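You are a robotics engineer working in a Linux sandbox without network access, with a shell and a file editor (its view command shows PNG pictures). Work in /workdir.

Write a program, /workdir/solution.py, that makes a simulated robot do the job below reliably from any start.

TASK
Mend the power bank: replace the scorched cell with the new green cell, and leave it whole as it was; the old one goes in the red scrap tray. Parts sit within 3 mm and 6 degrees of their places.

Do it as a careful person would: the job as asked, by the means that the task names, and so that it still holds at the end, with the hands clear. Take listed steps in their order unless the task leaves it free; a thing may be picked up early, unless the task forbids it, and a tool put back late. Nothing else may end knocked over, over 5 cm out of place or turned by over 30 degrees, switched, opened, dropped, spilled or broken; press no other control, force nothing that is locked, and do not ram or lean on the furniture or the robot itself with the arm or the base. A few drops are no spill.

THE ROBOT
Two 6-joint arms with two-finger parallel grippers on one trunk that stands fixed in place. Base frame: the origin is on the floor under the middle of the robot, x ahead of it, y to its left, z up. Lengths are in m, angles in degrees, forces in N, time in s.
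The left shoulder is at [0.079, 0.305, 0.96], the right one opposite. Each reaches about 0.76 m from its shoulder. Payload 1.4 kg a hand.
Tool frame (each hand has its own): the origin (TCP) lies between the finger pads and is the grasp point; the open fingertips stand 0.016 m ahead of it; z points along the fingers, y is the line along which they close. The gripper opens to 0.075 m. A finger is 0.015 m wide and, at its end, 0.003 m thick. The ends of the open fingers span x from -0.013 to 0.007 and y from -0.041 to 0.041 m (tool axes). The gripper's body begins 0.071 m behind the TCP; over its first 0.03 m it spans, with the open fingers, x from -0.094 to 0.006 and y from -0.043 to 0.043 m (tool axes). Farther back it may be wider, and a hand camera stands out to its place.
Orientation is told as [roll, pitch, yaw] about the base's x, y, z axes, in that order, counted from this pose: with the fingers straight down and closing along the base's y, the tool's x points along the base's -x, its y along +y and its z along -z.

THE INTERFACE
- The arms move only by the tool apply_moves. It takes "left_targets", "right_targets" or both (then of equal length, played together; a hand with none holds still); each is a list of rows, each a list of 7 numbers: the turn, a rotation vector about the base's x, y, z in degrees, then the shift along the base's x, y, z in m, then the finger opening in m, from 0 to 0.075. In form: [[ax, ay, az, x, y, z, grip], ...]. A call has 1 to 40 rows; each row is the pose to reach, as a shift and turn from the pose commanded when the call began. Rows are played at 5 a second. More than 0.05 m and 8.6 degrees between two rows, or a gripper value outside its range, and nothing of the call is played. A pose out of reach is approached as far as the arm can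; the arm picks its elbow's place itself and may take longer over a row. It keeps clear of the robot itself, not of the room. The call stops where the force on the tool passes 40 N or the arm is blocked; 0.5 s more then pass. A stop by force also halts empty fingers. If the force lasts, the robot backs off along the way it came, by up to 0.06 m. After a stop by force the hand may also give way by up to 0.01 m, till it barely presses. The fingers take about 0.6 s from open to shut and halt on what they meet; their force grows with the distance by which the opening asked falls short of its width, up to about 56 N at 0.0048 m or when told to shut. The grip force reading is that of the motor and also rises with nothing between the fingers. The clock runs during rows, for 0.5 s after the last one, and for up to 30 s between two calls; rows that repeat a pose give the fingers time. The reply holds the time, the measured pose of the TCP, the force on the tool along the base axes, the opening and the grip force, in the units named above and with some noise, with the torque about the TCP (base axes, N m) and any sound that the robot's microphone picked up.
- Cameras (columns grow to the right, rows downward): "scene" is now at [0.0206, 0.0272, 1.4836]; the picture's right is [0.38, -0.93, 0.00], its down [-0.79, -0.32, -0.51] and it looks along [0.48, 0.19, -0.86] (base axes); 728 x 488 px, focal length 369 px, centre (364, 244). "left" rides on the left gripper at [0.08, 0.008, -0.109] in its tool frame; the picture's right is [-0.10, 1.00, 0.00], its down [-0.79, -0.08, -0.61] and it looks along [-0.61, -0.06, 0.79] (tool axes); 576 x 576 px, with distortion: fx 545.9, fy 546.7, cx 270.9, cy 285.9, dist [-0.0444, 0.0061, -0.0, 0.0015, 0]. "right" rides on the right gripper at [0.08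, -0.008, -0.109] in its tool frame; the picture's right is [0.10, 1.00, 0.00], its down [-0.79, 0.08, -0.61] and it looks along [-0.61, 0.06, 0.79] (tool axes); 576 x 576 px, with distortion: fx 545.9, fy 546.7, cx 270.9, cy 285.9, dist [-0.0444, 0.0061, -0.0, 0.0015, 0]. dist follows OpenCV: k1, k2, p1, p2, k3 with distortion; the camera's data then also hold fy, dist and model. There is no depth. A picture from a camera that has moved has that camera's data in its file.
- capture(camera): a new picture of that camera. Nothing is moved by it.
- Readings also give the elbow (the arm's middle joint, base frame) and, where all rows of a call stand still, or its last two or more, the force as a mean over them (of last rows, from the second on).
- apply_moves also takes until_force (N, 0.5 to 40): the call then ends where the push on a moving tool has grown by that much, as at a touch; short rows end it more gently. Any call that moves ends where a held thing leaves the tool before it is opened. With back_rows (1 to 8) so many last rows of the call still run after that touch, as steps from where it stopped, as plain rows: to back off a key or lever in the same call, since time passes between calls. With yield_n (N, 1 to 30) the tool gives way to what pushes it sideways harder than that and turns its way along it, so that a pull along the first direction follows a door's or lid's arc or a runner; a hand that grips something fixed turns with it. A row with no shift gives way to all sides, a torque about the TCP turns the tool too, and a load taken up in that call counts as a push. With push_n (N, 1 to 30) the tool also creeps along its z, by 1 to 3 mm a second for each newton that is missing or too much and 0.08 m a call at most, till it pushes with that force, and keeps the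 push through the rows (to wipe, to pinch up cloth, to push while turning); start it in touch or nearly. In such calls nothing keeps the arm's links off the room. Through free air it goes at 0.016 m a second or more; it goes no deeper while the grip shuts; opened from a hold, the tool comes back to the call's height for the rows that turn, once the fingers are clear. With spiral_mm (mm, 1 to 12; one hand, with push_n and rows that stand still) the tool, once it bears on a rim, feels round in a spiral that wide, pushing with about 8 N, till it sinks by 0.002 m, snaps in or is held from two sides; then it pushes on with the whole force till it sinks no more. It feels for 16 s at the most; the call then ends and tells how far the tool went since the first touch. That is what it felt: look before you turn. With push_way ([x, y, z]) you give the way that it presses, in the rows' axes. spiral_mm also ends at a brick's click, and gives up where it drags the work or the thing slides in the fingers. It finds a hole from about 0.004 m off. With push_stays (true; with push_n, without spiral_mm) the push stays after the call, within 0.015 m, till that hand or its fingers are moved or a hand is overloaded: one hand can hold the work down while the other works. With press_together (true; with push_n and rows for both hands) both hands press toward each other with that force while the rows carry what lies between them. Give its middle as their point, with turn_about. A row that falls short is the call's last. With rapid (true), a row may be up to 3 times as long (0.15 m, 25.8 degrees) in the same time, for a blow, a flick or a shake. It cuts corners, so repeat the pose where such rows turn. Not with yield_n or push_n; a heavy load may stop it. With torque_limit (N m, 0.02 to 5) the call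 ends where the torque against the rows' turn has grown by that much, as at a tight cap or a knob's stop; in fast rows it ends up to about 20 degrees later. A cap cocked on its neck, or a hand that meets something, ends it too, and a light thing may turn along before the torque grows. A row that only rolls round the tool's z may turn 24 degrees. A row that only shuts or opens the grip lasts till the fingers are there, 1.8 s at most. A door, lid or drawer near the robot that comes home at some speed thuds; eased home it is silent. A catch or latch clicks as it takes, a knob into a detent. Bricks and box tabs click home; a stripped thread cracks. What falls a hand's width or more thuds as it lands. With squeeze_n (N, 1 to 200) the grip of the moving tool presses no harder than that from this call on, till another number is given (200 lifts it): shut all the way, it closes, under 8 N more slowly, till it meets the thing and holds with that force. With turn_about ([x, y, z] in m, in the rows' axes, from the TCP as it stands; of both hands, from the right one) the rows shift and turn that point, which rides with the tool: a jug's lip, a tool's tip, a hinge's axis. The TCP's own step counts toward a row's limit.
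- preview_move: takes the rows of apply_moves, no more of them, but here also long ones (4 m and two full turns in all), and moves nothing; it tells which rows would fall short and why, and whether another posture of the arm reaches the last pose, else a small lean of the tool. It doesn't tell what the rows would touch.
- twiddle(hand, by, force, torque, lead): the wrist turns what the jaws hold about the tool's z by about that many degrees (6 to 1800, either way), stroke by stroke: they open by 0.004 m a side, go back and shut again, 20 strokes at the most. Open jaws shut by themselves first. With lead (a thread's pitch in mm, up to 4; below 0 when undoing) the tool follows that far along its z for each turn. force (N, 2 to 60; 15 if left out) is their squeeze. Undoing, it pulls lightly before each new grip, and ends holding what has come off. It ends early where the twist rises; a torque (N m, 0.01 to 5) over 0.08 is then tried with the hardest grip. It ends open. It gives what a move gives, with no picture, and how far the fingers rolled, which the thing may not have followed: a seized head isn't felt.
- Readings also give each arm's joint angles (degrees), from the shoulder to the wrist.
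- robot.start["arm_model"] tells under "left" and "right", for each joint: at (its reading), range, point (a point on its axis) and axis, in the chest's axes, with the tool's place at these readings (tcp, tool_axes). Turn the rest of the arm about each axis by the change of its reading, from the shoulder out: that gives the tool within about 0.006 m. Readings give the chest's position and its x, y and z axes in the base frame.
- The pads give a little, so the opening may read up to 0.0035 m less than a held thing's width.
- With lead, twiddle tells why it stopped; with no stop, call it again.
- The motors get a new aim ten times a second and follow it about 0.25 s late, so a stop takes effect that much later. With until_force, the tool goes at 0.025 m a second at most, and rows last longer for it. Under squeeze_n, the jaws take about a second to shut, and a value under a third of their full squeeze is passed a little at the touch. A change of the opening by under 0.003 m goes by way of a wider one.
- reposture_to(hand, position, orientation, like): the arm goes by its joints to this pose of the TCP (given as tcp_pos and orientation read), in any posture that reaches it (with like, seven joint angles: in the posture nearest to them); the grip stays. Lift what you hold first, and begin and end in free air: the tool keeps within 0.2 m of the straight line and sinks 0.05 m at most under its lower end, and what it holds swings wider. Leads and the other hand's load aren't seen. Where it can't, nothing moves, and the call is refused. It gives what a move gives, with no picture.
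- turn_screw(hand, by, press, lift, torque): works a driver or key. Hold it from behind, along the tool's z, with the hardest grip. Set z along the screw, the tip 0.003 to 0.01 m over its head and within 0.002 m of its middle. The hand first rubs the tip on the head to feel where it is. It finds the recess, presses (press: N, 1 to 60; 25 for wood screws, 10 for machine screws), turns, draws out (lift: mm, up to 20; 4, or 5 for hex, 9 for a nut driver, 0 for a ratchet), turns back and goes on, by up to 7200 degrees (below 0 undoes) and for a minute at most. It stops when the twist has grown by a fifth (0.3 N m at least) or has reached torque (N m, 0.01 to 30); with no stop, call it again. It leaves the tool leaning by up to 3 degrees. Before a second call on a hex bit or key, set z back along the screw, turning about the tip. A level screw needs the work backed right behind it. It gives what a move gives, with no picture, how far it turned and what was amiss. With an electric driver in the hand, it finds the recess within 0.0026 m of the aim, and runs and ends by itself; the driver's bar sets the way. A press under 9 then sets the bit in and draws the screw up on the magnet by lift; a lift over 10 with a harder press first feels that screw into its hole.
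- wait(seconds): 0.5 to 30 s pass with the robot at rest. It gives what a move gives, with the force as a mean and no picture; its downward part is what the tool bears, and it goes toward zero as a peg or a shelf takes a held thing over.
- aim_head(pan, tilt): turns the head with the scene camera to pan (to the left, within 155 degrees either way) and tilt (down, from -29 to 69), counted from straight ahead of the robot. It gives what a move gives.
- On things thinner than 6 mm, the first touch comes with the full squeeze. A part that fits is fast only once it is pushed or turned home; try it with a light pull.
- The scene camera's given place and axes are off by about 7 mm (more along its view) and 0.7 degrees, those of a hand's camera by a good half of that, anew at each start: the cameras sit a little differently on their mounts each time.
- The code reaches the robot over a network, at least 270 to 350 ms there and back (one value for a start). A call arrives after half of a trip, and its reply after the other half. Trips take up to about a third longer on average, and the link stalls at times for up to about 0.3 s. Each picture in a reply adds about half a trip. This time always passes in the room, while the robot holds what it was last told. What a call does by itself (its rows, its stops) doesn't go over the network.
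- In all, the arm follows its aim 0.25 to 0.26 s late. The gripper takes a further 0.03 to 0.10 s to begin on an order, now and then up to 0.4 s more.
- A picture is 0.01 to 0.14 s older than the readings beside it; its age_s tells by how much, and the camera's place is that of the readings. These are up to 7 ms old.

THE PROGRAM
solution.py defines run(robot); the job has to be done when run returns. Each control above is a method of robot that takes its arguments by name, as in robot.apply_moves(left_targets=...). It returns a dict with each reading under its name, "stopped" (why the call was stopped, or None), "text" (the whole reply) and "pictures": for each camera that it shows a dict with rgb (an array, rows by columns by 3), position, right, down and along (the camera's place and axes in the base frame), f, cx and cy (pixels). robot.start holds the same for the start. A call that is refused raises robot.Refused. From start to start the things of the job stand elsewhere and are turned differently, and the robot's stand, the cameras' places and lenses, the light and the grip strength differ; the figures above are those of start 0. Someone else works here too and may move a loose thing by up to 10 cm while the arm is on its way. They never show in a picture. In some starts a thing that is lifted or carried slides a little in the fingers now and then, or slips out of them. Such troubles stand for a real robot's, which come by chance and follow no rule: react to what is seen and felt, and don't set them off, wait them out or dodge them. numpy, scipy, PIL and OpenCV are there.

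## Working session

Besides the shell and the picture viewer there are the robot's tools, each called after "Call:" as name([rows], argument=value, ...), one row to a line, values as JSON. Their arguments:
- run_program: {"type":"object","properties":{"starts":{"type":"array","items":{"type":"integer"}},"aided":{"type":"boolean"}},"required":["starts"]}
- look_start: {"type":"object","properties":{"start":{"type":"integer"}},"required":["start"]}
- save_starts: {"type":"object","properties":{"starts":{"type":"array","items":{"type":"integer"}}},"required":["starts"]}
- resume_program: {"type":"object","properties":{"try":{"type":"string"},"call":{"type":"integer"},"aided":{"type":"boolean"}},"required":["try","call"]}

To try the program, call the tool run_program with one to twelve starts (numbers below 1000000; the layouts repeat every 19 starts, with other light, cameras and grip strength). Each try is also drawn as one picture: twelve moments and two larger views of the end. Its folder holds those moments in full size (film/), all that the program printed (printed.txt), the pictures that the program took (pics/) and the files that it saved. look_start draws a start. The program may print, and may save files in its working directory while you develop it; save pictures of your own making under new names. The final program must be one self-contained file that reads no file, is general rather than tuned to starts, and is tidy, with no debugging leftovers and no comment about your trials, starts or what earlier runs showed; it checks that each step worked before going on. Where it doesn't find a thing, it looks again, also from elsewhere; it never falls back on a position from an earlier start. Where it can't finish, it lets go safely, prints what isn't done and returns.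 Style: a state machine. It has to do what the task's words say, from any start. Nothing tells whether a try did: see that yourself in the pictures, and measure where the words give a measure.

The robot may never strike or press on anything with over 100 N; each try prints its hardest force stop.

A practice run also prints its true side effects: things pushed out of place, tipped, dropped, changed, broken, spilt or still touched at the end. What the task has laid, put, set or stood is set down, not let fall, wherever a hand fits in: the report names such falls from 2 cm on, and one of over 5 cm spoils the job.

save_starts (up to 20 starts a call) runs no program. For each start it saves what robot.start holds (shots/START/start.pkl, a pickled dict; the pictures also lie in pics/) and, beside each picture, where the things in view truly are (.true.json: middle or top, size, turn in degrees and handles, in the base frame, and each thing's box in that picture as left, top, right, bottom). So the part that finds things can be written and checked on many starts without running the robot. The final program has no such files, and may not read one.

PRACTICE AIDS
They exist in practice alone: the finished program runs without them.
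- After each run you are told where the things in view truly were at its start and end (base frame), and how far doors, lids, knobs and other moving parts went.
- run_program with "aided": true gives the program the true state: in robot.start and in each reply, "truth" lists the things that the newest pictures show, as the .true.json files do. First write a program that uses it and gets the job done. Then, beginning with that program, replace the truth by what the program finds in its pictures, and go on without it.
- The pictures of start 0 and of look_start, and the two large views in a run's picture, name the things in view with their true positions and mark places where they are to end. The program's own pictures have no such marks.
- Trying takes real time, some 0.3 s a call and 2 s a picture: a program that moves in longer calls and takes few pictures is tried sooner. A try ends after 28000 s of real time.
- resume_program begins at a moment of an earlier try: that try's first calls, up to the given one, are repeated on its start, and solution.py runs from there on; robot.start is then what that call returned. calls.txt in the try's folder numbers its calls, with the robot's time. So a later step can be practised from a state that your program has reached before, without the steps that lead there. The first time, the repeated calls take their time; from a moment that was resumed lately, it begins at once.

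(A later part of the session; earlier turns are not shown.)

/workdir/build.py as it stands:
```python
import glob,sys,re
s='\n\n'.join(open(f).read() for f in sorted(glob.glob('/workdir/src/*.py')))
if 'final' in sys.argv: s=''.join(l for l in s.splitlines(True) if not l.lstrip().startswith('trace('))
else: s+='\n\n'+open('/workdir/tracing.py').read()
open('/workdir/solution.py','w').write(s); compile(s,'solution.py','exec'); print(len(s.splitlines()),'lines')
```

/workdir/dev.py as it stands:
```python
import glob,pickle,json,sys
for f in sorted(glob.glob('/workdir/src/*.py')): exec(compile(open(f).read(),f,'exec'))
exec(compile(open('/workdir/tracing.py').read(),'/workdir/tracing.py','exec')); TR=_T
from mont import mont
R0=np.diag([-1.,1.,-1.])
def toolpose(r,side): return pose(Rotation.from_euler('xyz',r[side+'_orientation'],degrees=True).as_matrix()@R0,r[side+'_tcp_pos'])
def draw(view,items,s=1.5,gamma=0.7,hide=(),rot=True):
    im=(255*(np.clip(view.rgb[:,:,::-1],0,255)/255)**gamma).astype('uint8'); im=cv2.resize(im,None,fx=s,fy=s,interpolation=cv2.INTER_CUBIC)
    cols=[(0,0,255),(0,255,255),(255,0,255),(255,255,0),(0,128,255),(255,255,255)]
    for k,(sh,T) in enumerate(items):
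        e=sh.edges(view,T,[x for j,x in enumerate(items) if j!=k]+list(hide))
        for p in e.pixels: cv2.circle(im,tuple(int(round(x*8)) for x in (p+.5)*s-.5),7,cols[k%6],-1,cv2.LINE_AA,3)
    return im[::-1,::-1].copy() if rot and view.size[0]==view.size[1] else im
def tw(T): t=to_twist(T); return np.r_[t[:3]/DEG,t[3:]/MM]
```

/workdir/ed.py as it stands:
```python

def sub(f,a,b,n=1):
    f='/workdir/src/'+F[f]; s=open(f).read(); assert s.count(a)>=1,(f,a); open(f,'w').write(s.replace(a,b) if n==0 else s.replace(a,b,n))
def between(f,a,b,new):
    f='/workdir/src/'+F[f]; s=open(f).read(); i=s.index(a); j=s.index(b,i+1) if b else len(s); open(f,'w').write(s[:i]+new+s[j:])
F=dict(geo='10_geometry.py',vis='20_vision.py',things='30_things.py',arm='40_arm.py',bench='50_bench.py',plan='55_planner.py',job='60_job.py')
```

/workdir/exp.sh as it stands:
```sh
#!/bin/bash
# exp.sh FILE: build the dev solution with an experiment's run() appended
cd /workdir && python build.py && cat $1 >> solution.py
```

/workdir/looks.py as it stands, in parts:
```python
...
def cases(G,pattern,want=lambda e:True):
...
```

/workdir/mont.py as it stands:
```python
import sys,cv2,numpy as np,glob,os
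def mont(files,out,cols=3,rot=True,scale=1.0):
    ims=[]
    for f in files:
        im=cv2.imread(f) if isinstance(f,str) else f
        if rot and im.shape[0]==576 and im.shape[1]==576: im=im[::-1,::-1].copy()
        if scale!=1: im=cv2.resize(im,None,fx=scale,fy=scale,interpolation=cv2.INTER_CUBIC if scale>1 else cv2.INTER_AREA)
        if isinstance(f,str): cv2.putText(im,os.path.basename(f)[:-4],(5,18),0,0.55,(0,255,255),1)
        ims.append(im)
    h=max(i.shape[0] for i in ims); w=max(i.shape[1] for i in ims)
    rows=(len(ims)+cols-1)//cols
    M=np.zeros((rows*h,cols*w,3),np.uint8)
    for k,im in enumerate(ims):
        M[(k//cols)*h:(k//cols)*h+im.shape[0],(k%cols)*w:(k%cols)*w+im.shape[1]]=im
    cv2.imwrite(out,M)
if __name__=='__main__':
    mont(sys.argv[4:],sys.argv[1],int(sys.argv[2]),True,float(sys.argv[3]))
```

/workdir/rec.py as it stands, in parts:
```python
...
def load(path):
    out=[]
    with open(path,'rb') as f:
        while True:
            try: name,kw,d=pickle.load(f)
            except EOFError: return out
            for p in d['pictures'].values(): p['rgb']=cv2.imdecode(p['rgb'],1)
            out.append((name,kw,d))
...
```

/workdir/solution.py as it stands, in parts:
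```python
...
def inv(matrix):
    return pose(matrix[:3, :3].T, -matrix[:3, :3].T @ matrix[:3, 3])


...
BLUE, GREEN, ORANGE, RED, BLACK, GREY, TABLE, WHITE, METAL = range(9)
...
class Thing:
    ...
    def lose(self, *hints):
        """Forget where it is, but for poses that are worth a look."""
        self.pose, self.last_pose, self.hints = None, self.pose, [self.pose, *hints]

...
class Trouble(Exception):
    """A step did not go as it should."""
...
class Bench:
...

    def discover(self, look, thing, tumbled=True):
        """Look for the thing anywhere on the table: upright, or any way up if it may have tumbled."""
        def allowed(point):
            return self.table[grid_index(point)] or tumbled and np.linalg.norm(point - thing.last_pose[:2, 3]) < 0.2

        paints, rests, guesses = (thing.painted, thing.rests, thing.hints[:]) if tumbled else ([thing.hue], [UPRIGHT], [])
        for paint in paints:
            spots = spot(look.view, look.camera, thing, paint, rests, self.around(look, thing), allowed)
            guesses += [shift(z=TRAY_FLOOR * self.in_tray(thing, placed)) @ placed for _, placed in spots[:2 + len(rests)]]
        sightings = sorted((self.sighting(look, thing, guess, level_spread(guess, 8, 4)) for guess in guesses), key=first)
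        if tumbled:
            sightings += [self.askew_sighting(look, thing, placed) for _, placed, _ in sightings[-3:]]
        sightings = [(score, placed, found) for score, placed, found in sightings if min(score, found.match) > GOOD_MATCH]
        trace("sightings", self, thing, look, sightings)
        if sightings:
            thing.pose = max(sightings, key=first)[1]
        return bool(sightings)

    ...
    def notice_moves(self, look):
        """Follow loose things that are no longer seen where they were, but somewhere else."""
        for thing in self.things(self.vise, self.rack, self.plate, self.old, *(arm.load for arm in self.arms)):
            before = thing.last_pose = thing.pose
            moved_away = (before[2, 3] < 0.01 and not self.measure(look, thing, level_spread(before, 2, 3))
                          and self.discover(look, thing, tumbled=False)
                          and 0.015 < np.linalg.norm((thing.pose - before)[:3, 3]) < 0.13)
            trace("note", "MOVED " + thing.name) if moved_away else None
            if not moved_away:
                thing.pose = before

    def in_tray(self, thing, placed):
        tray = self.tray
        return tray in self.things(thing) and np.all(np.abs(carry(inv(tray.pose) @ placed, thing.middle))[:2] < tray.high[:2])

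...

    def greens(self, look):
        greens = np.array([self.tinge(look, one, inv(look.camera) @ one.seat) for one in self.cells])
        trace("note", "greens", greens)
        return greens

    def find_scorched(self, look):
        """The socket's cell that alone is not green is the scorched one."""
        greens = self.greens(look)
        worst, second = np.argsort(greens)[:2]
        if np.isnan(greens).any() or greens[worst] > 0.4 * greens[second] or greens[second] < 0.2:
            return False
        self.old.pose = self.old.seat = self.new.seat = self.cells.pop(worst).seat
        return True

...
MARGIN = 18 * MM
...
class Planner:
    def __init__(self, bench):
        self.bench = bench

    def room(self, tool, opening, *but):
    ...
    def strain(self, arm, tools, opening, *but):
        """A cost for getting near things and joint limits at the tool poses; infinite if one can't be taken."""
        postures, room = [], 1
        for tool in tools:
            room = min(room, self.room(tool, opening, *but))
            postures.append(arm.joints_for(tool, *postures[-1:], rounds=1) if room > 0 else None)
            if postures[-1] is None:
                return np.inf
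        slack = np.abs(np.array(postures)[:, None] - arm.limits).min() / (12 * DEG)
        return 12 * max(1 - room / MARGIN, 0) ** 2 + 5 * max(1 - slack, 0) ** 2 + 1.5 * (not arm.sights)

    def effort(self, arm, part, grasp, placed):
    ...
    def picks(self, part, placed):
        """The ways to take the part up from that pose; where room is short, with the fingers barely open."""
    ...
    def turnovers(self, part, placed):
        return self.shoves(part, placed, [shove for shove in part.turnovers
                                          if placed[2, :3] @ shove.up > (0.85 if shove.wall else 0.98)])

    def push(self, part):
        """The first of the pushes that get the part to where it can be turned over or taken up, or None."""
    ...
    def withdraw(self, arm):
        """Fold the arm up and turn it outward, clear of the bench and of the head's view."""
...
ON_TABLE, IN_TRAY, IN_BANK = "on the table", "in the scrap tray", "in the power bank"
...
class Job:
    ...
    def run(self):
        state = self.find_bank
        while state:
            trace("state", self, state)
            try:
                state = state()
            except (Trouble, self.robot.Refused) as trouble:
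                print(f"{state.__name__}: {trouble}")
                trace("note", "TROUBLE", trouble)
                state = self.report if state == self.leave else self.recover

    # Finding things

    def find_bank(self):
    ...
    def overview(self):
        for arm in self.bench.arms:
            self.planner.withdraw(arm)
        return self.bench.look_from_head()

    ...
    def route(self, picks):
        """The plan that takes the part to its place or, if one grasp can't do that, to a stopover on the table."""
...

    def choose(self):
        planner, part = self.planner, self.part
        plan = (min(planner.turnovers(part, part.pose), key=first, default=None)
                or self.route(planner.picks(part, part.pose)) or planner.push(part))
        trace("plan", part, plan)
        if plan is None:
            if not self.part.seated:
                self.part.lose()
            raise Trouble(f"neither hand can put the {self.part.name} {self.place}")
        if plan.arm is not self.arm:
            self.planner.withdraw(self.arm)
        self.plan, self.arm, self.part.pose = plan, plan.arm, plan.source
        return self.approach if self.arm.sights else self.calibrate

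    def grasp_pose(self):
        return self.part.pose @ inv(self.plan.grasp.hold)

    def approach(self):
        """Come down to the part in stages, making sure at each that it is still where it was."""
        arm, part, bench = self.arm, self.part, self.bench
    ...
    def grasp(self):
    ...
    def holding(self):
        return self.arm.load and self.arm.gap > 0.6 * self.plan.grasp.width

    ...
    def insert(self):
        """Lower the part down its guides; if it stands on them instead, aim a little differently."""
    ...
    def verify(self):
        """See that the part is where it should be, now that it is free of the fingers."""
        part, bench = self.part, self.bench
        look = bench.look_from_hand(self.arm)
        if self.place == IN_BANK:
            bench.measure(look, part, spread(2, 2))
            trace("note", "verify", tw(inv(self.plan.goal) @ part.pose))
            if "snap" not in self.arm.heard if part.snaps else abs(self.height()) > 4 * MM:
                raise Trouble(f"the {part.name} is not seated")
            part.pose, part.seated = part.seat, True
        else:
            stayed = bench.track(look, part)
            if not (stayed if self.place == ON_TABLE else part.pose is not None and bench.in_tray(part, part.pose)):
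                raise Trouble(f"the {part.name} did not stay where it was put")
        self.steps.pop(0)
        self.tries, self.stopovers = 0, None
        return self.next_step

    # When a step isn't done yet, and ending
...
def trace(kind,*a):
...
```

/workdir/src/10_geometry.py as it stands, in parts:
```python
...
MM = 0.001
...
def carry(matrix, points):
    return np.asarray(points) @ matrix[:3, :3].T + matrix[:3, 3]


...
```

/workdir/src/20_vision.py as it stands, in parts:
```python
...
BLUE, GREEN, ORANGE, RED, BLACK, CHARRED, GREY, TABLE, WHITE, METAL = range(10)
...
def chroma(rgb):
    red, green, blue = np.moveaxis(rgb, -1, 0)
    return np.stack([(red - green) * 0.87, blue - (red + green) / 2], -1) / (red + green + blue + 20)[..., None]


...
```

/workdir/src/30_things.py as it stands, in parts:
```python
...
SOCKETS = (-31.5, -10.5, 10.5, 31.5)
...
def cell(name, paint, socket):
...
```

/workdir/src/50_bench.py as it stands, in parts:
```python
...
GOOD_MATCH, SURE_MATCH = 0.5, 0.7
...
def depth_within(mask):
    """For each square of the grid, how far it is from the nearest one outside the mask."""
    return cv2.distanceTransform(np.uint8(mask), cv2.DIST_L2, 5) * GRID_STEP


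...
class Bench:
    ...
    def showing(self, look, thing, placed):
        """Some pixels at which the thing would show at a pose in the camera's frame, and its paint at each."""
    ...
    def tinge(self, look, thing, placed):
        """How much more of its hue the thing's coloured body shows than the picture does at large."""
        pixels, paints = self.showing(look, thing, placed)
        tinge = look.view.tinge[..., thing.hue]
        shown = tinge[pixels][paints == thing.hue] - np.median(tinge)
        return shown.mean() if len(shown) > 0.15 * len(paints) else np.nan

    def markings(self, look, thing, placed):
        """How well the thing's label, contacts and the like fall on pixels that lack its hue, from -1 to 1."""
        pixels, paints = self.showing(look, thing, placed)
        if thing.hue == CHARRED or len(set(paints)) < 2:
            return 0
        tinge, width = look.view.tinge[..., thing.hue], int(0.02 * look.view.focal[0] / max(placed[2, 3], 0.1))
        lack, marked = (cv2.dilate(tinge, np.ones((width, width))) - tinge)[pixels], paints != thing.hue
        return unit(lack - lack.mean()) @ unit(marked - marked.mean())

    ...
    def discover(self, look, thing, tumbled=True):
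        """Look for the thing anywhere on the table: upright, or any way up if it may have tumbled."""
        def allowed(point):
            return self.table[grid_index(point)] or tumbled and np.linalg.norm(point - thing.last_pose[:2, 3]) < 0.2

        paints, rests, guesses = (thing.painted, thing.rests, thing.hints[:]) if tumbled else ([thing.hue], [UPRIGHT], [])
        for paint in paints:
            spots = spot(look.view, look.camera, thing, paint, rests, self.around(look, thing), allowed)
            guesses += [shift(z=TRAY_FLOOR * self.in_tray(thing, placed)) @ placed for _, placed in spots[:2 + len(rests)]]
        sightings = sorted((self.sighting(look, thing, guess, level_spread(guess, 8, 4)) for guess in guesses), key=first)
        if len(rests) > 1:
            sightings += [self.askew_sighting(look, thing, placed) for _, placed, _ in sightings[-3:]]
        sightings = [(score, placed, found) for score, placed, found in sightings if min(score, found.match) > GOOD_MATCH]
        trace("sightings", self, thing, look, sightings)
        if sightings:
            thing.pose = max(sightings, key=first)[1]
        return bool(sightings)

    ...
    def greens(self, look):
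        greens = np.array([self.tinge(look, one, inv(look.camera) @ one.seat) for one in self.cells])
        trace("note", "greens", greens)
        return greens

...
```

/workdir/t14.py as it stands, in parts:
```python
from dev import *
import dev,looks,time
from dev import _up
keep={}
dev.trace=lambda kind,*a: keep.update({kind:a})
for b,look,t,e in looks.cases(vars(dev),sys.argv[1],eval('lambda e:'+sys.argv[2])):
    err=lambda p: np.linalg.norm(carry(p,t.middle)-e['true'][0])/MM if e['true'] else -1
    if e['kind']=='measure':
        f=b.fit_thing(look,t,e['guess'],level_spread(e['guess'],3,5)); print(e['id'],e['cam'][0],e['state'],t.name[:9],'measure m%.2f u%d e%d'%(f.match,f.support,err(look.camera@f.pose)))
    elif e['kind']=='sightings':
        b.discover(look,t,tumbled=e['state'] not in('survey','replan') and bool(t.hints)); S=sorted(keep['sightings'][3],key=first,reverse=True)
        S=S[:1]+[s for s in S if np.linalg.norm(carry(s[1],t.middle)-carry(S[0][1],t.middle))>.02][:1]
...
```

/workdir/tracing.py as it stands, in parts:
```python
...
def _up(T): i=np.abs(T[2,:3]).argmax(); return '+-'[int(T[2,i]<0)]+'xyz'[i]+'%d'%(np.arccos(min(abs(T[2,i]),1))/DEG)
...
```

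View /workdir/v/a.png

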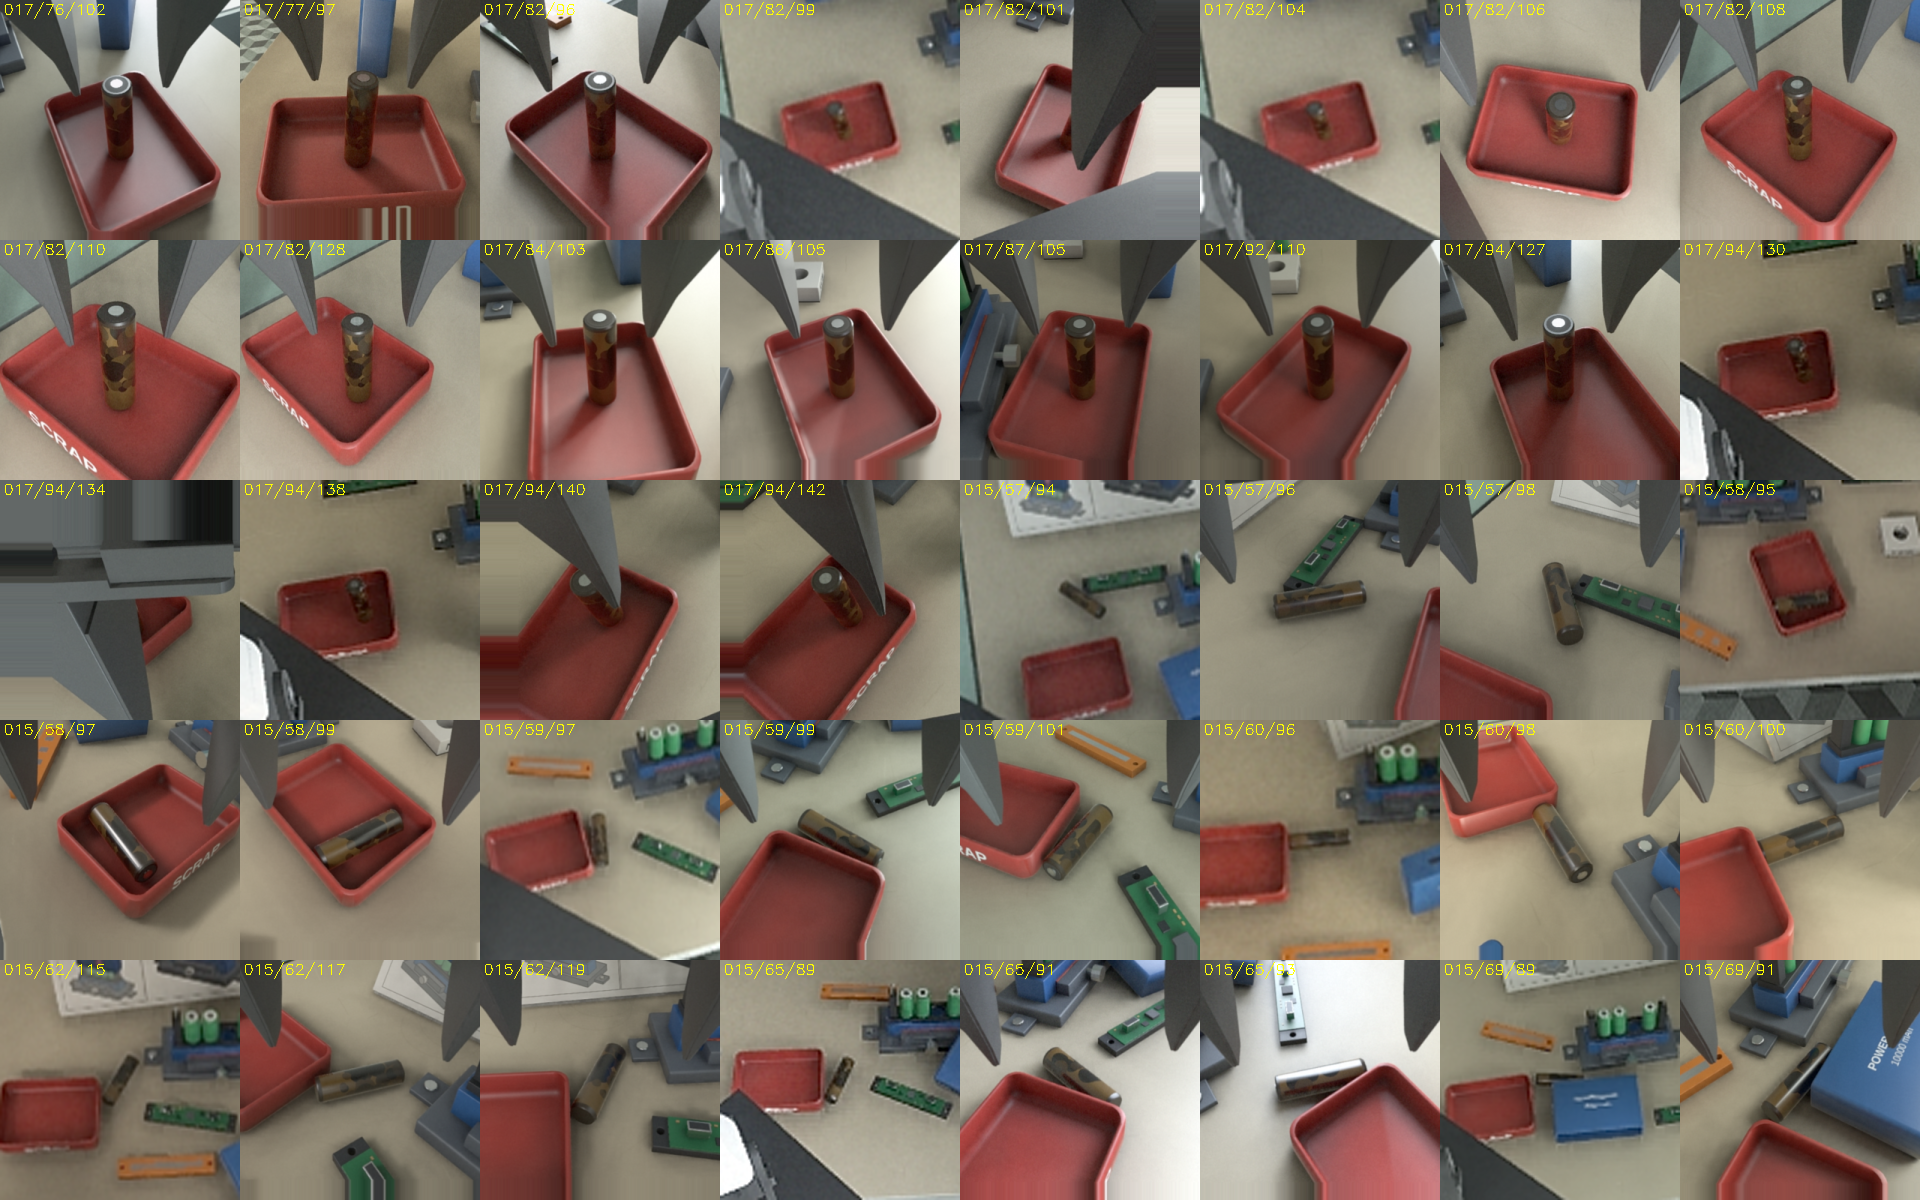

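```bash
cd /workdir && export OMP_NUM_THREADS=1 OPENBLAS_NUM_THREADS=1 && cat > t16.py <<'E'
from dev import *
import dev,looks,drops
from dev import _up
keep={}
dev.trace=lambda kind,*a: keep.update({kind:a}); dev.GOOD_MATCH=.35
for b,look,t,e in (looks.cases(vars(dev),'017',lambda e:'scor' in e['name'] and e['kind']=='sightings') if sys.argv[1]=='a' else drops.cases()):
    if 'scor' not in t.name: continue
    if sys.argv[1]!='a':
        b.table=depth_within(~b.bare)<.06
        if e['cam']=='scene': hints=[t.seat]
        t.hints=list(hints)
    if b.discover(look,t) and e['cam']=='scene' and sys.argv[1]!='a': hints.append(t.pose)
    S=sorted(keep['sightings'][3],key=first,reverse=True)
    sm=cv2.GaussianBlur(look.view.rgb,(0,0),1.2); rough=np.sqrt(np.sum(np.square(np.gradient(np.log(sm+15),axis=(0,1))),axis=(0,3))); br=chroma(sm)@(-.542,-.84)
    err=lambda p: np.linalg.norm(carry(p,t.middle)-e['true'][0])/MM
    out=[]
    for grp in ([s for s in S if err(s[1])<12],[s for s in S if err(s[1])>35]):
        if not grp: out.append('-'*33); continue
        s,p,f=grp[0]; px,_=b.showing(look,t,f.pose)
        out.append('%-4s s%.2f m%.2f r%.3f b%.3f e%d'%(_up(p),s,f.match,np.median(rough[px]),br[px].std(),err(p)))
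    print('%-7s'%e['id'][4:],e['cam'][0],' | '.join(out))
E
python t16.py a & python t16.py b > v/o.txt; wait; cat v/o.txt
```

```text
76/102  l +z0  s0.76 m0.67 r0.068 b0.031 e1 | -y0  s0.66 m0.57 r0.017 b0.006 e168
77/97   r +z0  s0.68 m0.57 r0.070 b0.030 e1 | ---------------------------------
82/96   l +z0  s0.77 m0.68 r0.074 b0.030 e1 | -y0  s0.76 m0.71 r0.048 b0.012 e69
82/99   s --------------------------------- | ---------------------------------
82/101  l --------------------------------- | +y0  s0.73 m0.55 r0.046 b0.009 e73
82/104  s --------------------------------- | ---------------------------------
82/106  l -z0  s0.57 m0.56 r0.066 b0.024 e2 | +y0  s0.82 m0.68 r0.072 b0.023 e68
82/108  l +z0  s0.67 m0.50 r0.074 b0.036 e1 | ---------------------------------
82/110  l +z0  s0.74 m0.55 r0.061 b0.037 e1 | ---------------------------------
82/128  l +z0  s0.72 m0.49 r0.072 b0.037 e1 | ---------------------------------
84/103  l +z0  s0.69 m0.61 r0.069 b0.034 e4 | -y7  s0.36 m0.39 r0.033 b0.019 e60
86/105  l +z0  s0.61 m0.51 r0.080 b0.035 e1 | -y0  s0.58 m0.50 r0.034 b0.016 e50
87/105  l +z0  s0.64 m0.51 r0.064 b0.041 e0 | ---------------------------------
92/110  l +z0  s0.63 m0.50 r0.064 b0.041 e0 | ---------------------------------
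94/127  l +z0  s0.79 m0.72 r0.065 b0.037 e1 | +z0  s0.65 m0.61 r0.075 b0.004 e168
94/130  s --------------------------------- | ---------------------------------
94/132  l --------------------------------- | ---------------------------------
94/134  l --------------------------------- | ---------------------------------
94/138  s --------------------------------- | ---------------------------------
94/140  l +z0  s0.43 m0.52 r0.058 b0.023 e0 | ---------------------------------
94/142  l +z0  s0.71 m0.56 r0.067 b0.031 e0 | -y0  s0.41 m0.38 r0.067 b0.018 e58
57/94   s -y18 s1.04 m0.90 r0.177 b0.010 e2 | ---------------------------------
57/96   l -y16 s1.09 m0.89 r0.088 b0.028 e0 | +y32 s0.50 m0.55 r0.020 b0.016 e70
57/98   l -y16 s1.01 m0.83 r0.053 b0.019 e1 | ---------------------------------
58/95   s -x2  s0.65 m0.60 r0.137 b0.022 e2 | ---------------------------------
58/97   r -x9  s0.63 m0.60 r0.114 b0.032 e1 | ---------------------------------
58/99   r -x7  s0.77 m0.72 r0.100 b0.037 e1 | ---------------------------------
59/97   s +y5  s0.76 m0.58 r0.164 b0.012 e1 | ---------------------------------
59/99   l --------------------------------- | ---------------------------------
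59/101  l +y5  s0.96 m0.72 r0.063 b0.026 e0 | ---------------------------------
60/96   s -y3  s1.19 m0.96 r0.143 b0.015 e1 | +y6  s0.97 m0.97 r0.147 b0.017 e40
60/98   r -y3  s0.90 m0.67 r0.085 b0.026 e1 | +y4  s0.57 m0.63 r0.063 b0.007 e124
60/100  r -y3  s1.08 m0.91 r0.069 b0.033 e2 | +y3  s0.40 m0.43 r0.023 b0.042 e42
62/115  s -y4  s1.10 m0.91 r0.202 b0.011 e0 | -y14 s0.82 m0.81 r0.121 b0.008 e169
62/117  r -y4  s1.06 m0.80 r0.074 b0.024 e0 | ---------------------------------
62/119  r -y4  s0.95 m0.77 r0.057 b0.033 e0 | +z0  s0.56 m0.37 r0.038 b0.019 e52
65/89   s +y9  s1.07 m0.90 r0.301 b0.016 e0 | ---------------------------------
65/91   l -y8  s0.99 m0.90 r0.080 b0.028 e0 | ---------------------------------
65/93   l +y8  s1.04 m0.92 r0.117 b0.027 e1 | -z0  s0.39 m0.55 r0.054 b0.019 e84
69/89   s --------------------------------- | +z0  s0.60 m0.39 r0.106 b0.020 e42
69/91   l -x5  s0.80 m0.72 r0.117 b0.039 e3 | +y17 s0.43 m0.81 r0.033 b0.004 e443
69/93   l -x8  s0.71 m0.55 r0.094 b0.034 e8 | +y34 s0.50 m0.52 r0.046 b0.016 e84
71/94   s --------------------------------- | ---------------------------------
71/96   r +z0  s0.84 m0.57 r0.073 b0.028 e1 | -y43 s0.63 m0.47 r0.067 b0.027 e55
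71/98   r +z0  s0.80 m0.52 r0.066 b0.025 e2 | ---------------------------------
72/94   s -y0  s1.02 m0.98 r0.262 b0.009 e0 | ---------------------------------
72/96   r -y0  s1.10 m0.94 r0.074 b0.024 e3 | ---------------------------------
72/98   r -y0  s0.92 m0.79 r0.048 b0.017 e4 | ---------------------------------
```

```bash
cd /workdir && export OMP_NUM_THREADS=1 OPENBLAS_NUM_THREADS=1 && cat > p.py <<'E'
from ed import *
sub('bench','''        """How well the thing's label, contacts and the like fall on pixels that lack its hue, from -1 to 1."""
        pixels, paints = self.showing(look, thing, placed)
        if thing.hue == CHARRED or len(set(paints)) < 2:
            return 0
''','''        """From -1 to 1: how blotchy a charred thing is, or how well another's label and contacts lack its hue."""
        pixels, paints = self.showing(look, thing, placed)
        if not len(paints):
            return 0
        if thing.hue == CHARRED:
            brown = look.view.tinge[..., ORANGE] - look.view.tinge[..., RED]
            return min(brown[pixels].std() / 0.021 - 1, 1)
''')
sub('bench','sightings = [(score, placed, found) for score, placed, found in sightings if min(score, found.match) > GOOD_MATCH]','sightings = [(score, placed, found) for score, placed, found in sightings if score > GOOD_MATCH and found.match > 0.43]')
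E
PYTHONPATH=. python p.py; (python t16.py a | cut -c1-26,43-66 | paste - - -) & python t16.py b | cut -c1-26,43-66 | paste - - - > v/o.txt; wait; cat v/o.txt;  python t14.py 017 "e['state']=='replan' and e['kind']=='sightings'"
```

```text
76/102  l +z0  s1.11 m0.671 | --------------------	77/97   r +z0  s0.93 m0.571 | --------------------	82/96   l +z0  s1.06 m0.681 | -y0  s0.47 m0.71 r0.
82/99   s -z0  s0.52 m0.449 | --------------------	82/101  l ----------------- | +y8  s0.55 m0.48 r0.	82/104  s ----------------- | --------------------
82/106  l -z0  s0.74 m0.562 | +y0  s0.67 m0.68 r0.	82/108  l +z0  s1.12 m0.501 | --------------------	82/110  l +z0  s1.20 m0.551 | --------------------
82/128  l +z0  s1.18 m0.491 | --------------------	84/103  l +z0  s1.05 m0.614 | -y1  s0.75 m0.53 r0.	86/105  l +z0  s1.00 m0.511 | -y0  s0.40 m0.50 r0.
87/105  l +z0  s1.12 m0.510 | --------------------	92/110  l +z0  s1.11 m0.500 | --------------------	94/127  l +z0  s1.25 m0.721 | -y0  s0.77 m0.62 r0.
94/130  s +z0  s0.45 m0.447 | --------------------	94/132  l ----------------- | +z0  s0.80 m0.78 r0.	94/134  l ----------------- | --------------------
94/138  s -z0  s0.40 m0.506 | --------------------	94/140  l +z0  s0.49 m0.520 | +x0  s0.73 m0.44 r0.	94/142  l +z0  s0.96 m0.560 | --------------------
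57/94   s -y18 s0.86 m0.902 | +z0  s0.37 m0.49 r0.	57/96   l -y16 s1.33 m0.890 | --------------------	57/98   l -y16 s1.03 m0.831 | --------------------
58/95   s -x2  s0.68 m0.602 | --------------------	58/97   r -x9  s0.99 m0.591 | --------------------	58/99   r -x7  s1.23 m0.721 | --------------------
59/97   s +y5  s0.60 m0.581 | --------------------	59/99   l ----------------- | +z6  s0.48 m0.72 r0.	59/101  l +y5  s1.10 m0.720 | --------------------
60/96   s -y3  s1.16 m0.961 | +y6  s0.96 m0.97 r0.	60/98   r -y3  s1.10 m0.671 | --------------------	60/100  r -y3  s1.43 m0.912 | -y3  s0.78 m0.63 r0.
62/115  s -y4  s0.92 m0.910 | +z0  s0.53 m0.46 r0.	62/117  r -y4  s1.20 m0.800 | --------------------	62/119  r -y4  s1.32 m0.770 | --------------------
65/89   s +y9  s1.05 m0.900 | --------------------	65/91   l -y8  s1.17 m0.900 | --------------------	65/93   l +y8  s1.28 m0.921 | --------------------
69/89   s ----------------- | +z2  s0.58 m0.44 r0.	69/91   l -x5  s1.30 m0.723 | --------------------	69/93   l -x8  s1.10 m0.558 | --------------------
71/94   s ----------------- | --------------------	71/96   r +z0  s1.09 m0.571 | -y43 s0.79 m0.47 r0.	71/98   r +z0  s0.94 m0.522 | --------------------
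72/94   s -y0  s0.80 m0.980 | --------------------	72/96   r -y0  s1.25 m0.943 | --------------------	72/98   r -y0  s0.89 m0.794 | --------------------
017/76/69 s replan charging  | +z0 s1.34 m0.69 u12 e6
017/76/113 s replan charging 
017/76/154 s replan scrap tra
017/77/66 s replan charging  | +z0 s1.26 m0.81 u11 e3
017/77/112 s replan charging 
017/77/112 s replan contact b
017/82/119 s replan cover | +z0 s1.03 m0.98 u4 e1
017/82/138 s replan cover
017/82/168 s replan cover
017/82/199 s replan cover
017/84/44 s replan scrap tra
017/84/62 s replan scrap tra
017/84/62 s replan charging 
017/84/86 s replan scrap tra | +z0 s0.97 m0.92 u3 e17
017/84/86 s replan contact b
017/84/90 s replan charging  | +z0 s1.02 m0.60 u6 e8
017/84/90 s replan contact b
017/84/119 s replan scrap tra | +z0 s1.08 m0.91 u6 e28
017/84/154 s replan scrap tra | +z0 s1.24 m0.95 u10 e4
017/84/154 s replan charging 
017/86/28 s replan new cell
017/86/52 s replan new cell
017/86/72 s replan charging  | +z0 s1.26 m0.73 u8 e5
017/86/72 s replan new cell
017/86/95 s replan new cell
017/86/163 s replan charging 
017/87/29 s replan new cell
017/87/149 s replan charging 
017/92/77 s replan charging 
017/92/135 s replan charging  | +z0 s1.19 m0.62 u8 e2
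017/92/135 s replan contact b
017/92/173 s replan charging 
017/94/26 s replan new cell
017/94/47 s replan new cell
017/94/68 s replan new cell
017/94/92 s replan charging  | +z0 s1.26 m0.66 u20 e4
017/94/92 s replan new cell
017/94/116 s replan new cell
```

```bash
cd /workdir && export OMP_NUM_THREADS=1 OPENBLAS_NUM_THREADS=1 && grep -h "^ *[0-9] *sightings new" runs/017*/log.txt | cut -c28-48 | paste - - - -; grep -n "== replan contact bridge in" runs/011_start54/log.txt | head -1; cat > t17.py <<'E'
from dev import *
import dev,looks
seen=set()
for b,look,t,e in looks.cases(vars(dev),'017',lambda e:e['state']=='replan' and not e['things']['bridge']['seated']):
    if e['id'] in seen: continue
    seen.add(e['id']); load=[a.load.name for a in b.arms if a.load][0]; cells=b.cells; b.cells=[cell('c',GREEN,s) for s in SOCKETS]; keep=b.new.pose,b.old.pose; b.new.pose=b.old.pose=None
    print(e['id'][4:],load[:6],b.greens(look).round(2),end=' ; '); b.cells=cells
E
python t17.py
```

```text
| +z0 s1.31 m0.93 [  	| +z0 s1.14 m0.86 [-1	| +z0 s0.95 m0.85 [14	| +z0 s1.02 m0.80 [ 8
| +z0 s1.10 m0.87 [16	TRUE [53.74 93.34 33.	TRUE [-10.61  92.63  	| +z0 s1.15 m0.85 [ 1
TRUE [ 104. -202.   3	| +z0 s1.04 m0.86 [23	| +z0 s0.74 m0.60 [ -	TRUE [24.75 47.38 33.
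407: 190 == replan contact bridge in the power bank cpu 50
76/69 contac [0.56 0.61 0.15 0.55] ; 76/92 scorch [0.6  0.63 0.12 0.56] ; 76/113 new ce [0.57  nan  nan  nan] ; 76/154 contac [nan nan nan nan] ; 77/66 contac [0.58 0.61 0.04 0.57] ; 77/88 scorch [0.59 0.62 0.1  0.57] ; 77/112 new ce [ nan  nan 0.12  nan] ; 77/173 contac [0.59 0.65 0.65 0.57] ; 82/62 contac [0.54 0.59 0.12 0.56] ; 82/85 scorch [0.55 0.6  0.14 0.57] ; 82/119 scorch [0.53 0.61 0.15 0.57] ; 82/138 new ce [ 0.02  0.02 -0.01  0.02] ; 82/168 contac [nan nan nan nan] ; 84/62 contac [0.56 0.6  0.11 0.58] ; 84/86 scorch [0.56 0.61 0.09 0.55] ; 84/90 scorch [0.56 0.61 0.09 0.6 ] ; 84/119 new ce [ nan  nan  nan 0.59] ; 84/154 contac [0.57 0.63 0.66 0.64] ; 86/72 contac [0.53 0.65 0.21 0.53] ; 86/95 scorch [0.56 0.66 0.16 0.55] ; 86/116 new ce [0.56 0.66 0.2  0.54] ; 86/163 contac [0.54 0.62 0.63 0.61] ; 87/72 contac [0.49 0.57 0.02 0.52] ; 87/96 scorch [0.5  0.59 0.12 0.53] ; 87/116 new ce [0.5  0.59 0.12 0.53] ; 87/149 contac [0.5  0.6  0.61 0.57] ; 92/77 contac [0.52 0.57 0.15 0.52] ; 92/101 scorch [0.52 0.58 0.21 0.52] ; 92/135 new ce [nan nan nan nan] ; 92/173 contac [0.53 0.59 0.6  0.58] ; 94/92 contac [0.58 0.63 0.14 0.61] ; 94/116 scorch [0.6  0.62 0.28 0.62] ; 
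```

```bash
cd /workdir && export OMP_NUM_THREADS=1 OPENBLAS_NUM_THREADS=1 && cat > p.py <<'E'
from ed import *
sub('bench','def discover(self, look, thing, tumbled=True):','def discover(self, look, thing, tumbled=True, least=0.55):')
sub('bench','if score > GOOD_MATCH and found.match > 0.43]','if score > least and found.match > 0.43]')
sub('bench','and self.discover(look, thing, tumbled=False)','and self.discover(look, thing, tumbled=False, least=0.85)')
sub('plan','''        self.bench = bench
''','''        self.bench, self.mishaps = bench, []
''')
sub('plan','''        """A cost for getting near things and joint limits at the tool poses; infinite if one can't be taken."""''','''        """A cost for tool poses near things, joint limits and earlier mishaps; infinite if one can't be taken."""''')
sub('plan','''        return 12 * max(1 - room / MARGIN, 0) ** 2 + 5 * max(1 - slack, 0) ** 2 + 1.5 * (not arm.sights)
''','''        mishaps = sum(any(np.abs((tool - other) * (1, 1, 1, 7)).max() < 0.1 for tool in tools) for other in self.mishaps)
        return 12 * max(1 - room / MARGIN, 0) ** 2 + 5 * max(1 - slack, 0) ** 2 + 1.5 * (not arm.sights) + mishaps ** 2
''')
sub('job','''                trace("note", "TROUBLE", trouble)
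''','''                trace("note", "TROUBLE", trouble)
                if self.plan:
                    self.planner.mishaps.append((self.plan.goal if self.holding() else self.plan.source)
                                                @ inv(self.plan.grasp.hold))
''')
between('job','    def choose(self):','    def grasp_pose','''    def choose(self):
        planner, part = self.planner, self.part
        scrapped = self.place == IN_TRAY and self.bench.in_tray(part, part.pose)
        plan = (min(planner.turnovers(part, part.pose), key=first, default=None)
                or self.route(planner.picks(part, part.pose)) or not scrapped and planner.push(part))
        trace("plan", part, plan)
        if scrapped and (not plan or plan.cost > 15):
            return self.step_done
        if not plan:
            self.tries += 3
            if not part.seated:
                part.lose()
            raise Trouble(f"neither hand can put the {part.name} {self.place}")
        if plan.arm is not self.arm:
            planner.withdraw(self.arm)
        self.plan, self.arm, part.pose = plan, plan.arm, plan.source
        return self.approach if self.arm.sights else self.calibrate

''')
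sub('job','''        self.steps.pop(0)
        self.tries, self.stopovers = 0, None
        return self.next_step
''','''        return self.step_done

    def step_done(self):
        self.steps.pop(0)
        self.tries, self.plan, self.stopovers, self.planner.mishaps = 0, None, None, []
        return self.count_cells if self.part.round and self.place == IN_BANK else self.next_step

    def count_cells(self):
        """A sound cell that has left its socket has to go back before the bank is closed."""
        bench = self.bench
        greens = bench.greens(self.overview(), [*bench.cells, bench.new])
        for one, green in zip([*bench.cells, bench.new], greens):
            if one.seated and green < 0.55 * np.nan_to_num(greens).max():
                one.seated = False
                one.lose()
                self.steps.insert(0, (one, IN_BANK))
        return self.next_step
''')
sub('bench','''    def greens(self, look):
        greens = np.array([self.tinge(look, one, inv(look.camera) @ one.seat) for one in self.cells])''','''    def greens(self, look, cells):
        greens = np.array([self.tinge(look, one, inv(look.camera) @ one.seat) for one in cells])''')
sub('bench','greens = self.greens(look)','greens = self.greens(look, self.cells)')
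E
PYTHONPATH=. python p.py; ./exp.sh e4.py; echo 'SETUP=lambda g:([0],1,(.45,1))' >> solution.py
```

```text
1895 lines
```

Call:
run_program(starts=[57,58,62,65,71,72,59,60], aided=true)

```text
start 57: the program ran to its end; ended at 450 s after 152 calls; force stops 0; side effects: none; picture: runs/018_start57/film.png
truly, at the start (base frame, m): new green cell middle [0.456, 0.149, 0.763], turned -107.0 degrees; blue cover middle [0.467, 0.283, 0.807], turned -45.0 degrees; red scrap tray top [0.269, 0.368, 0.734], turned -45.0 degrees; red scrap tray middle [0.269, 0.368, 0.742], turned -45.0 degrees; power bank leaflet middle [0.614, 0.469, 0.863], turned -50.0 degrees; silver lens adapter middle [0.099, 0.629, 0.742], turned -45.0 degrees; red column knob middle [0.159, 0.689, 0.739], turned -45.0 degrees; white cell holder middle [0.544, 0.106, 0.739], turned -45.0 degrees
truly, at the end (base frame, m): green cell middle [0.444, 0.305, 0.783], turned -45.0 degrees; green cell middle [0.459, 0.29, 0.783], turned -45.0 degrees; new green cell middle [0.456, 0.149, 0.763], turned -107.0 degrees; green cell middle [0.489, 0.261, 0.783], turned -45.0 degrees; orange contact bridge middle [0.467, 0.283, 0.82], turned -45.0 degrees; charging board middle [0.467, 0.283, 0.834], turned -45.0 degrees; blue cover middle [0.291, 0.203, 0.769], turned -44.0 degrees; scorched cell middle [0.474, 0.275, 0.783], turned -45.0 degrees; red scrap tray top [0.269, 0.368, 0.734], turned -45.0 degrees; red scrap tray middle [0.269, 0.368, 0.742], turned -45.0 degrees; small monitor middle [0.255, 0.728, 0.775], turned -45.0 degrees; wooden monitor holder middle [0.255, 0.728, 0.739], turned -45.0 degrees; power bank leaflet middle [0.614, 0.469, 0.863], turned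 -50.0 degrees
left 0

start 58: the program ran to its end; ended at 625 s after 137 calls; force stops 0; side effects: none; picture: runs/018_start58/film.png
truly, at the start (base frame, m): new green cell middle [0.495, 0.121, 0.763], turned 28.0 degrees; blue cover middle [0.48, -0.03, 0.807], turned -90.0 degrees; red scrap tray top [0.354, -0.076, 0.734], turned 15.0 degrees; red scrap tray middle [0.354, -0.076, 0.742], turned 15.0 degrees; white cell holder middle [0.41, -0.21, 0.739], turned -90.0 degrees
truly, at the end (base frame, m): green cell middle [0.48, 0.002, 0.783], turned -90.0 degrees; green cell middle [0.48, -0.019, 0.783], turned -90.0 degrees; new green cell middle [0.495, 0.121, 0.763], turned 28.0 degrees; green cell middle [0.48, -0.061, 0.783], turned -90.0 degrees; orange contact bridge middle [0.48, -0.03, 0.82], turned -90.0 degrees; charging board middle [0.48, -0.03, 0.834], turned -90.0 degrees; blue cover middle [0.375, 0.062, 0.745], turned -84.0 degrees; scorched cell middle [0.48, -0.04, 0.783], turned -90.0 degrees; red scrap tray top [0.354, -0.076, 0.734], turned 15.0 degrees; white cell holder middle [0.41, -0.21, 0.739], turned -90.0 degrees; silver lens adapter middle [0.465, 0.475, 0.742], turned -90.0 degrees; zoom lens middle [0.465, 0.555, 0.776], turned -90.0 degrees; red column knob middle [0.55, 0.475, 0.739], turned -90.0 degrees; red scrap tray middle [0.354, -0.076, 0.742], turned 15.0 degrees; blue camera middle [0.55, 0.555, 0.75], turned -90.0 degrees; small monitor middle [0.645, 0.435, 0.775], turned -90.0 degrees
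left 1

start 62: the program ran to its end; ended at 400 s after 125 calls; force stops 0; side effects: pb cover on the floor; picture: runs/018_start62/film.png
truly, at the start (base frame, m): new green cell middle [0.48, -0.171, 0.763], turned -26.0 degrees; blue cover middle [0.48, -0.03, 0.807], turned -90.0 degrees; red scrap tray top [0.4, 0.17, 0.734], turned -90.0 degrees; white cell holder middle [0.41, -0.21, 0.739], turned -90.0 degrees; red scrap tray middle [0.4, 0.17, 0.742], turned -90.0 degrees; power bank leaflet middle [0.66, -0.032, 0.863], turned -84.0 degrees
truly, at the end (base frame, m): green cell middle [0.48, 0.002, 0.783], turned -90.0 degrees; green cell middle [0.48, -0.019, 0.783], turned -90.0 degrees; new green cell middle [0.48, -0.171, 0.763], turned -26.0 degrees; green cell middle [0.48, -0.061, 0.783], turned -90.0 degrees; orange contact bridge middle [0.48, -0.03, 0.82], turned -90.0 degrees; charging board middle [0.48, -0.03, 0.834], turned -90.0 degrees; blue cover middle [0.712, -0.427, 0.015], turned -170.0 degrees; scorched cell middle [0.48, -0.04, 0.783], turned -90.0 degrees; red scrap tray top [0.4, 0.17, 0.734], turned -90.0 degrees; white cell holder middle [0.41, -0.21, 0.739], turned -90.0 degrees; red scrap tray middle [0.4, 0.17, 0.742], turned -90.0 degrees; silver lens adapter middle [0.465, 0.475, 0.742], turned -90.0 degrees; zoom lens middle [0.465, 0.555, 0.776], turned -90.0 degrees; red column knob middle [0.55, 0.475, 0.739], turned -90.0 degrees; blue camera middle [0.55, 0.555, 0.75], turned -90.0 degrees; small monitor middle [0.645, 0.435, 0.775], turned -90.0 degrees
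left 1

start 65: the program ran to its end; ended at 728 s after 226 calls; force stops 0; side effects: pb cover on the floor; picture: runs/018_start65/film.png
truly, at the start (base frame, m): new green cell middle [0.582, 0.304, 0.763], turned 3.0 degrees; blue cover middle [0.431, 0.389, 0.807], turned -45.0 degrees; red scrap tray top [0.233, 0.474, 0.734], turned -45.0 degrees; red scrap tray middle [0.233, 0.474, 0.742], turned -45.0 degrees; zoom lens middle [0.007, 0.792, 0.776], turned -45.0 degrees
truly, at the end (base frame, m): green cell middle [0.409, 0.411, 0.783], turned -45.0 degrees; green cell middle [0.424, 0.396, 0.783], turned -45.0 degrees; new green cell middle [0.582, 0.304, 0.763], turned 3.0 degrees; green cell middle [0.454, 0.367, 0.783], turned -45.0 degrees; orange contact bridge middle [0.431, 0.389, 0.82], turned -45.0 degrees; charging board middle [0.431, 0.389, 0.834], turned -45.0 degrees; scorched cell middle [0.439, 0.381, 0.783], turned -45.0 degrees; red scrap tray top [0.233, 0.474, 0.734], turned -45.0 degrees; red scrap tray middle [0.233, 0.474, 0.742], turned -45.0 degrees; zoom lens middle [0.007, 0.792, 0.776], turned -45.0 degrees
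solution.py:641: RuntimeWarning: divide by zero encountered in scalar divide
  if not 0.1 < patch.sum() / stencil.sum() < 2.5:
left 1

start 71: the program ran to its end; ended at 514 s after 146 calls; force stops 0; side effects: pb cell2 on the floor; picture: runs/018_start71/film.png
truly, at the start (base frame, m): new green cell middle [0.278, -0.134, 0.763], turned 117.0 degrees; blue cover middle [0.48, -0.03, 0.807], turned -90.0 degrees; red scrap tray top [0.4, 0.17, 0.734], turned -90.0 degrees; white cell holder middle [0.41, -0.21, 0.739], turned -90.0 degrees; red scrap tray middle [0.4, 0.17, 0.742], turned -90.0 degrees
truly, at the end (base frame, m): green cell middle [0.48, 0.001, 0.783], turned -89.0 degrees; green cell middle [0.48, -0.019, 0.783], turned -90.0 degrees; new green cell middle [0.215, -0.192, 0.009], turned 27.0 degrees; green cell middle [0.48, -0.061, 0.783], turned -90.0 degrees; orange contact bridge middle [0.48, -0.03, 0.82], turned -90.0 degrees; charging board middle [0.48, -0.03, 0.834], turned -90.0 degrees; blue cover middle [0.352, -0.074, 0.745], turned -65.0 degrees; scorched cell middle [0.48, -0.04, 0.783], turned -90.0 degrees; red scrap tray top [0.4, 0.17, 0.734], turned -90.0 degrees; white cell holder middle [0.41, -0.21, 0.739], turned -90.0 degrees; red scrap tray middle [0.4, 0.17, 0.742], turned -90.0 degrees; silver lens adapter middle [0.465, 0.475, 0.742], turned -90.0 degrees; zoom lens middle [0.465, 0.555, 0.776], turned -90.0 degrees; red column knob middle [0.55, 0.475, 0.739], turned -90.0 degrees; blue camera middle [0.55, 0.555, 0.75], turned -90.0 degrees; small monitor middle [0.645, 0.435, 0.775], turned -90.0 degrees
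left 1

start 72: the program ran to its end; ended at 523 s after 134 calls; force stops 0; side effects: none; picture: runs/018_start72/film.png
truly, at the start (base frame, m): new green cell middle [0.449, -0.176, 0.763], turned 121.0 degrees; blue cover middle [0.53, -0.18, 0.807], turned -90.0 degrees; red scrap tray top [0.45, 0.02, 0.734], turned -90.0 degrees; red scrap tray middle [0.45, 0.02, 0.742], turned -90.0 degrees; white cell holder middle [0.46, -0.36, 0.739], turned -90.0 degrees; silver lens adapter middle [0.515, 0.325, 0.742], turned -90.0 degrees
truly, at the end (base frame, m): green cell middle [0.53, -0.148, 0.783], turned -90.0 degrees; green cell middle [0.53, -0.169, 0.783], turned -90.0 degrees; new green cell middle [0.484, -0.156, 0.763], turned 139.0 degrees; green cell middle [0.53, -0.211, 0.783], turned -90.0 degrees; orange contact bridge middle [0.53, -0.18, 0.82], turned -90.0 degrees; charging board middle [0.53, -0.18, 0.834], turned -90.0 degrees; blue cover middle [0.434, -0.223, 0.745], turned -72.0 degrees; scorched cell middle [0.53, -0.19, 0.783], turned -90.0 degrees; red scrap tray top [0.45, 0.02, 0.734], turned -90.0 degrees; zoom lens middle [0.515, 0.405, 0.776], turned -90.0 degrees; silver lens adapter middle [0.515, 0.325, 0.742], turned -90.0 degrees; white cell holder middle [0.46, -0.36, 0.739], turned -90.0 degrees; red column knob middle [0.6, 0.325, 0.739], turned -90.0 degrees; blue camera middle [0.6, 0.405, 0.75], turned -90.0 degrees; focus arm middle [0.556, 0.51, 0.744], turned -90.0 degrees; red scrap tray middle [0.45, 0.02, 0.742], turned -90.0 degrees
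left 1

start 59: the program ran to its end; ended at 619 s after 191 calls; force stops 0; side effects: pb cover on the floor; picture: runs/018_start59/film.png
truly, at the start (base frame, m): new green cell middle [0.457, 0.403, 0.763], turned 137.0 degrees; blue cover middle [0.431, 0.247, 0.807], turned -45.0 degrees; red scrap tray top [0.233, 0.332, 0.734], turned -45.0 degrees; red scrap tray middle [0.233, 0.332, 0.742], turned -45.0 degrees; power bank leaflet middle [0.584, 0.496, 0.863], turned -53.0 degrees; silver lens adapter middle [0.064, 0.594, 0.742], turned -45.0 degrees; red column knob middle [0.124, 0.654, 0.739], turned -45.0 degrees; zoom lens middle [0.007, 0.651, 0.776], turned -45.0 degrees; white cell holder middle [0.509, 0.071, 0.739], turned -45.0 degrees
truly, at the end (base frame, m): green cell middle [0.409, 0.27, 0.783], turned -45.0 degrees; green cell middle [0.424, 0.255, 0.783], turned -45.0 degrees; new green cell middle [0.457, 0.403, 0.763], turned 137.0 degrees; green cell middle [0.454, 0.225, 0.783], turned -45.0 degrees; orange contact bridge middle [0.431, 0.247, 0.82], turned -45.0 degrees; charging board middle [0.431, 0.247, 0.834], turned -45.0 degrees; blue cover middle [0.373, -0.12, 0.015], turned -84.0 degrees; scorched cell middle [0.439, 0.24, 0.783], turned -45.0 degrees; red scrap tray top [0.233, 0.332, 0.734], turned -45.0 degrees; red scrap tray middle [0.233, 0.332, 0.742], turned -45.0 degrees; small monitor middle [0.219, 0.693, 0.775], turned -45.0 degrees; wooden monitor holder middle [0.219, 0.693, 0.739], turned -45.0 degrees; zoom lens middle [0.007, 0.651, 0.776], turned -45.0 degrees; power bank leaflet middle [0.584, 0.496, 0.863], turned -53.0 degrees
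solution.py:641: RuntimeWarning: divide by zero encountered in scalar divide
  if not 0.1 < patch.sum() / stencil.sum() < 2.5:
left 1

start 60: the program ran to its end; ended at 153 s after 57 calls; force stops 0; side effects: none; picture: runs/018_start60/film.png
truly, at the start (base frame, m): new green cell middle [0.29, -0.147, 0.763], turned 127.0 degrees; blue cover middle [0.48, -0.03, 0.807], turned -90.0 degrees; red scrap tray top [0.4, 0.17, 0.734], turned -90.0 degrees; white cell holder middle [0.41, -0.21, 0.739], turned -90.0 degrees; red scrap tray middle [0.4, 0.17, 0.742], turned -90.0 degrees; power bank leaflet middle [0.693, -0.106, 0.863], turned -70.0 degrees
truly, at the end (base frame, m): green cell middle [0.48, 0.002, 0.783], turned -90.0 degrees; green cell middle [0.48, -0.019, 0.783], turned -90.0 degrees; new green cell middle [0.29, -0.147, 0.763], turned 127.0 degrees; green cell middle [0.48, -0.061, 0.783], turned -90.0 degrees; orange contact bridge middle [0.48, -0.03, 0.82], turned -90.0 degrees; charging board middle [0.48, -0.03, 0.834], turned -90.0 degrees; blue cover middle [0.348, -0.002, 0.769], turned -90.0 degrees; scorched cell middle [0.48, -0.04, 0.783], turned -90.0 degrees; red scrap tray top [0.4, 0.17, 0.734], turned -90.0 degrees; white cell holder middle [0.41, -0.21, 0.739], turned -90.0 degrees; red scrap tray middle [0.4, 0.17, 0.742], turned -90.0 degrees; silver lens adapter middle [0.465, 0.475, 0.742], turned -90.0 degrees; zoom lens middle [0.465, 0.555, 0.776], turned -90.0 degrees; red column knob middle [0.55, 0.475, 0.739], turned -90.0 degrees; blue camera middle [0.55, 0.555, 0.75], turned -90.0 degrees; small monitor middle [0.645, 0.435, 0.775], turned -90.0 degrees
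left 0
```

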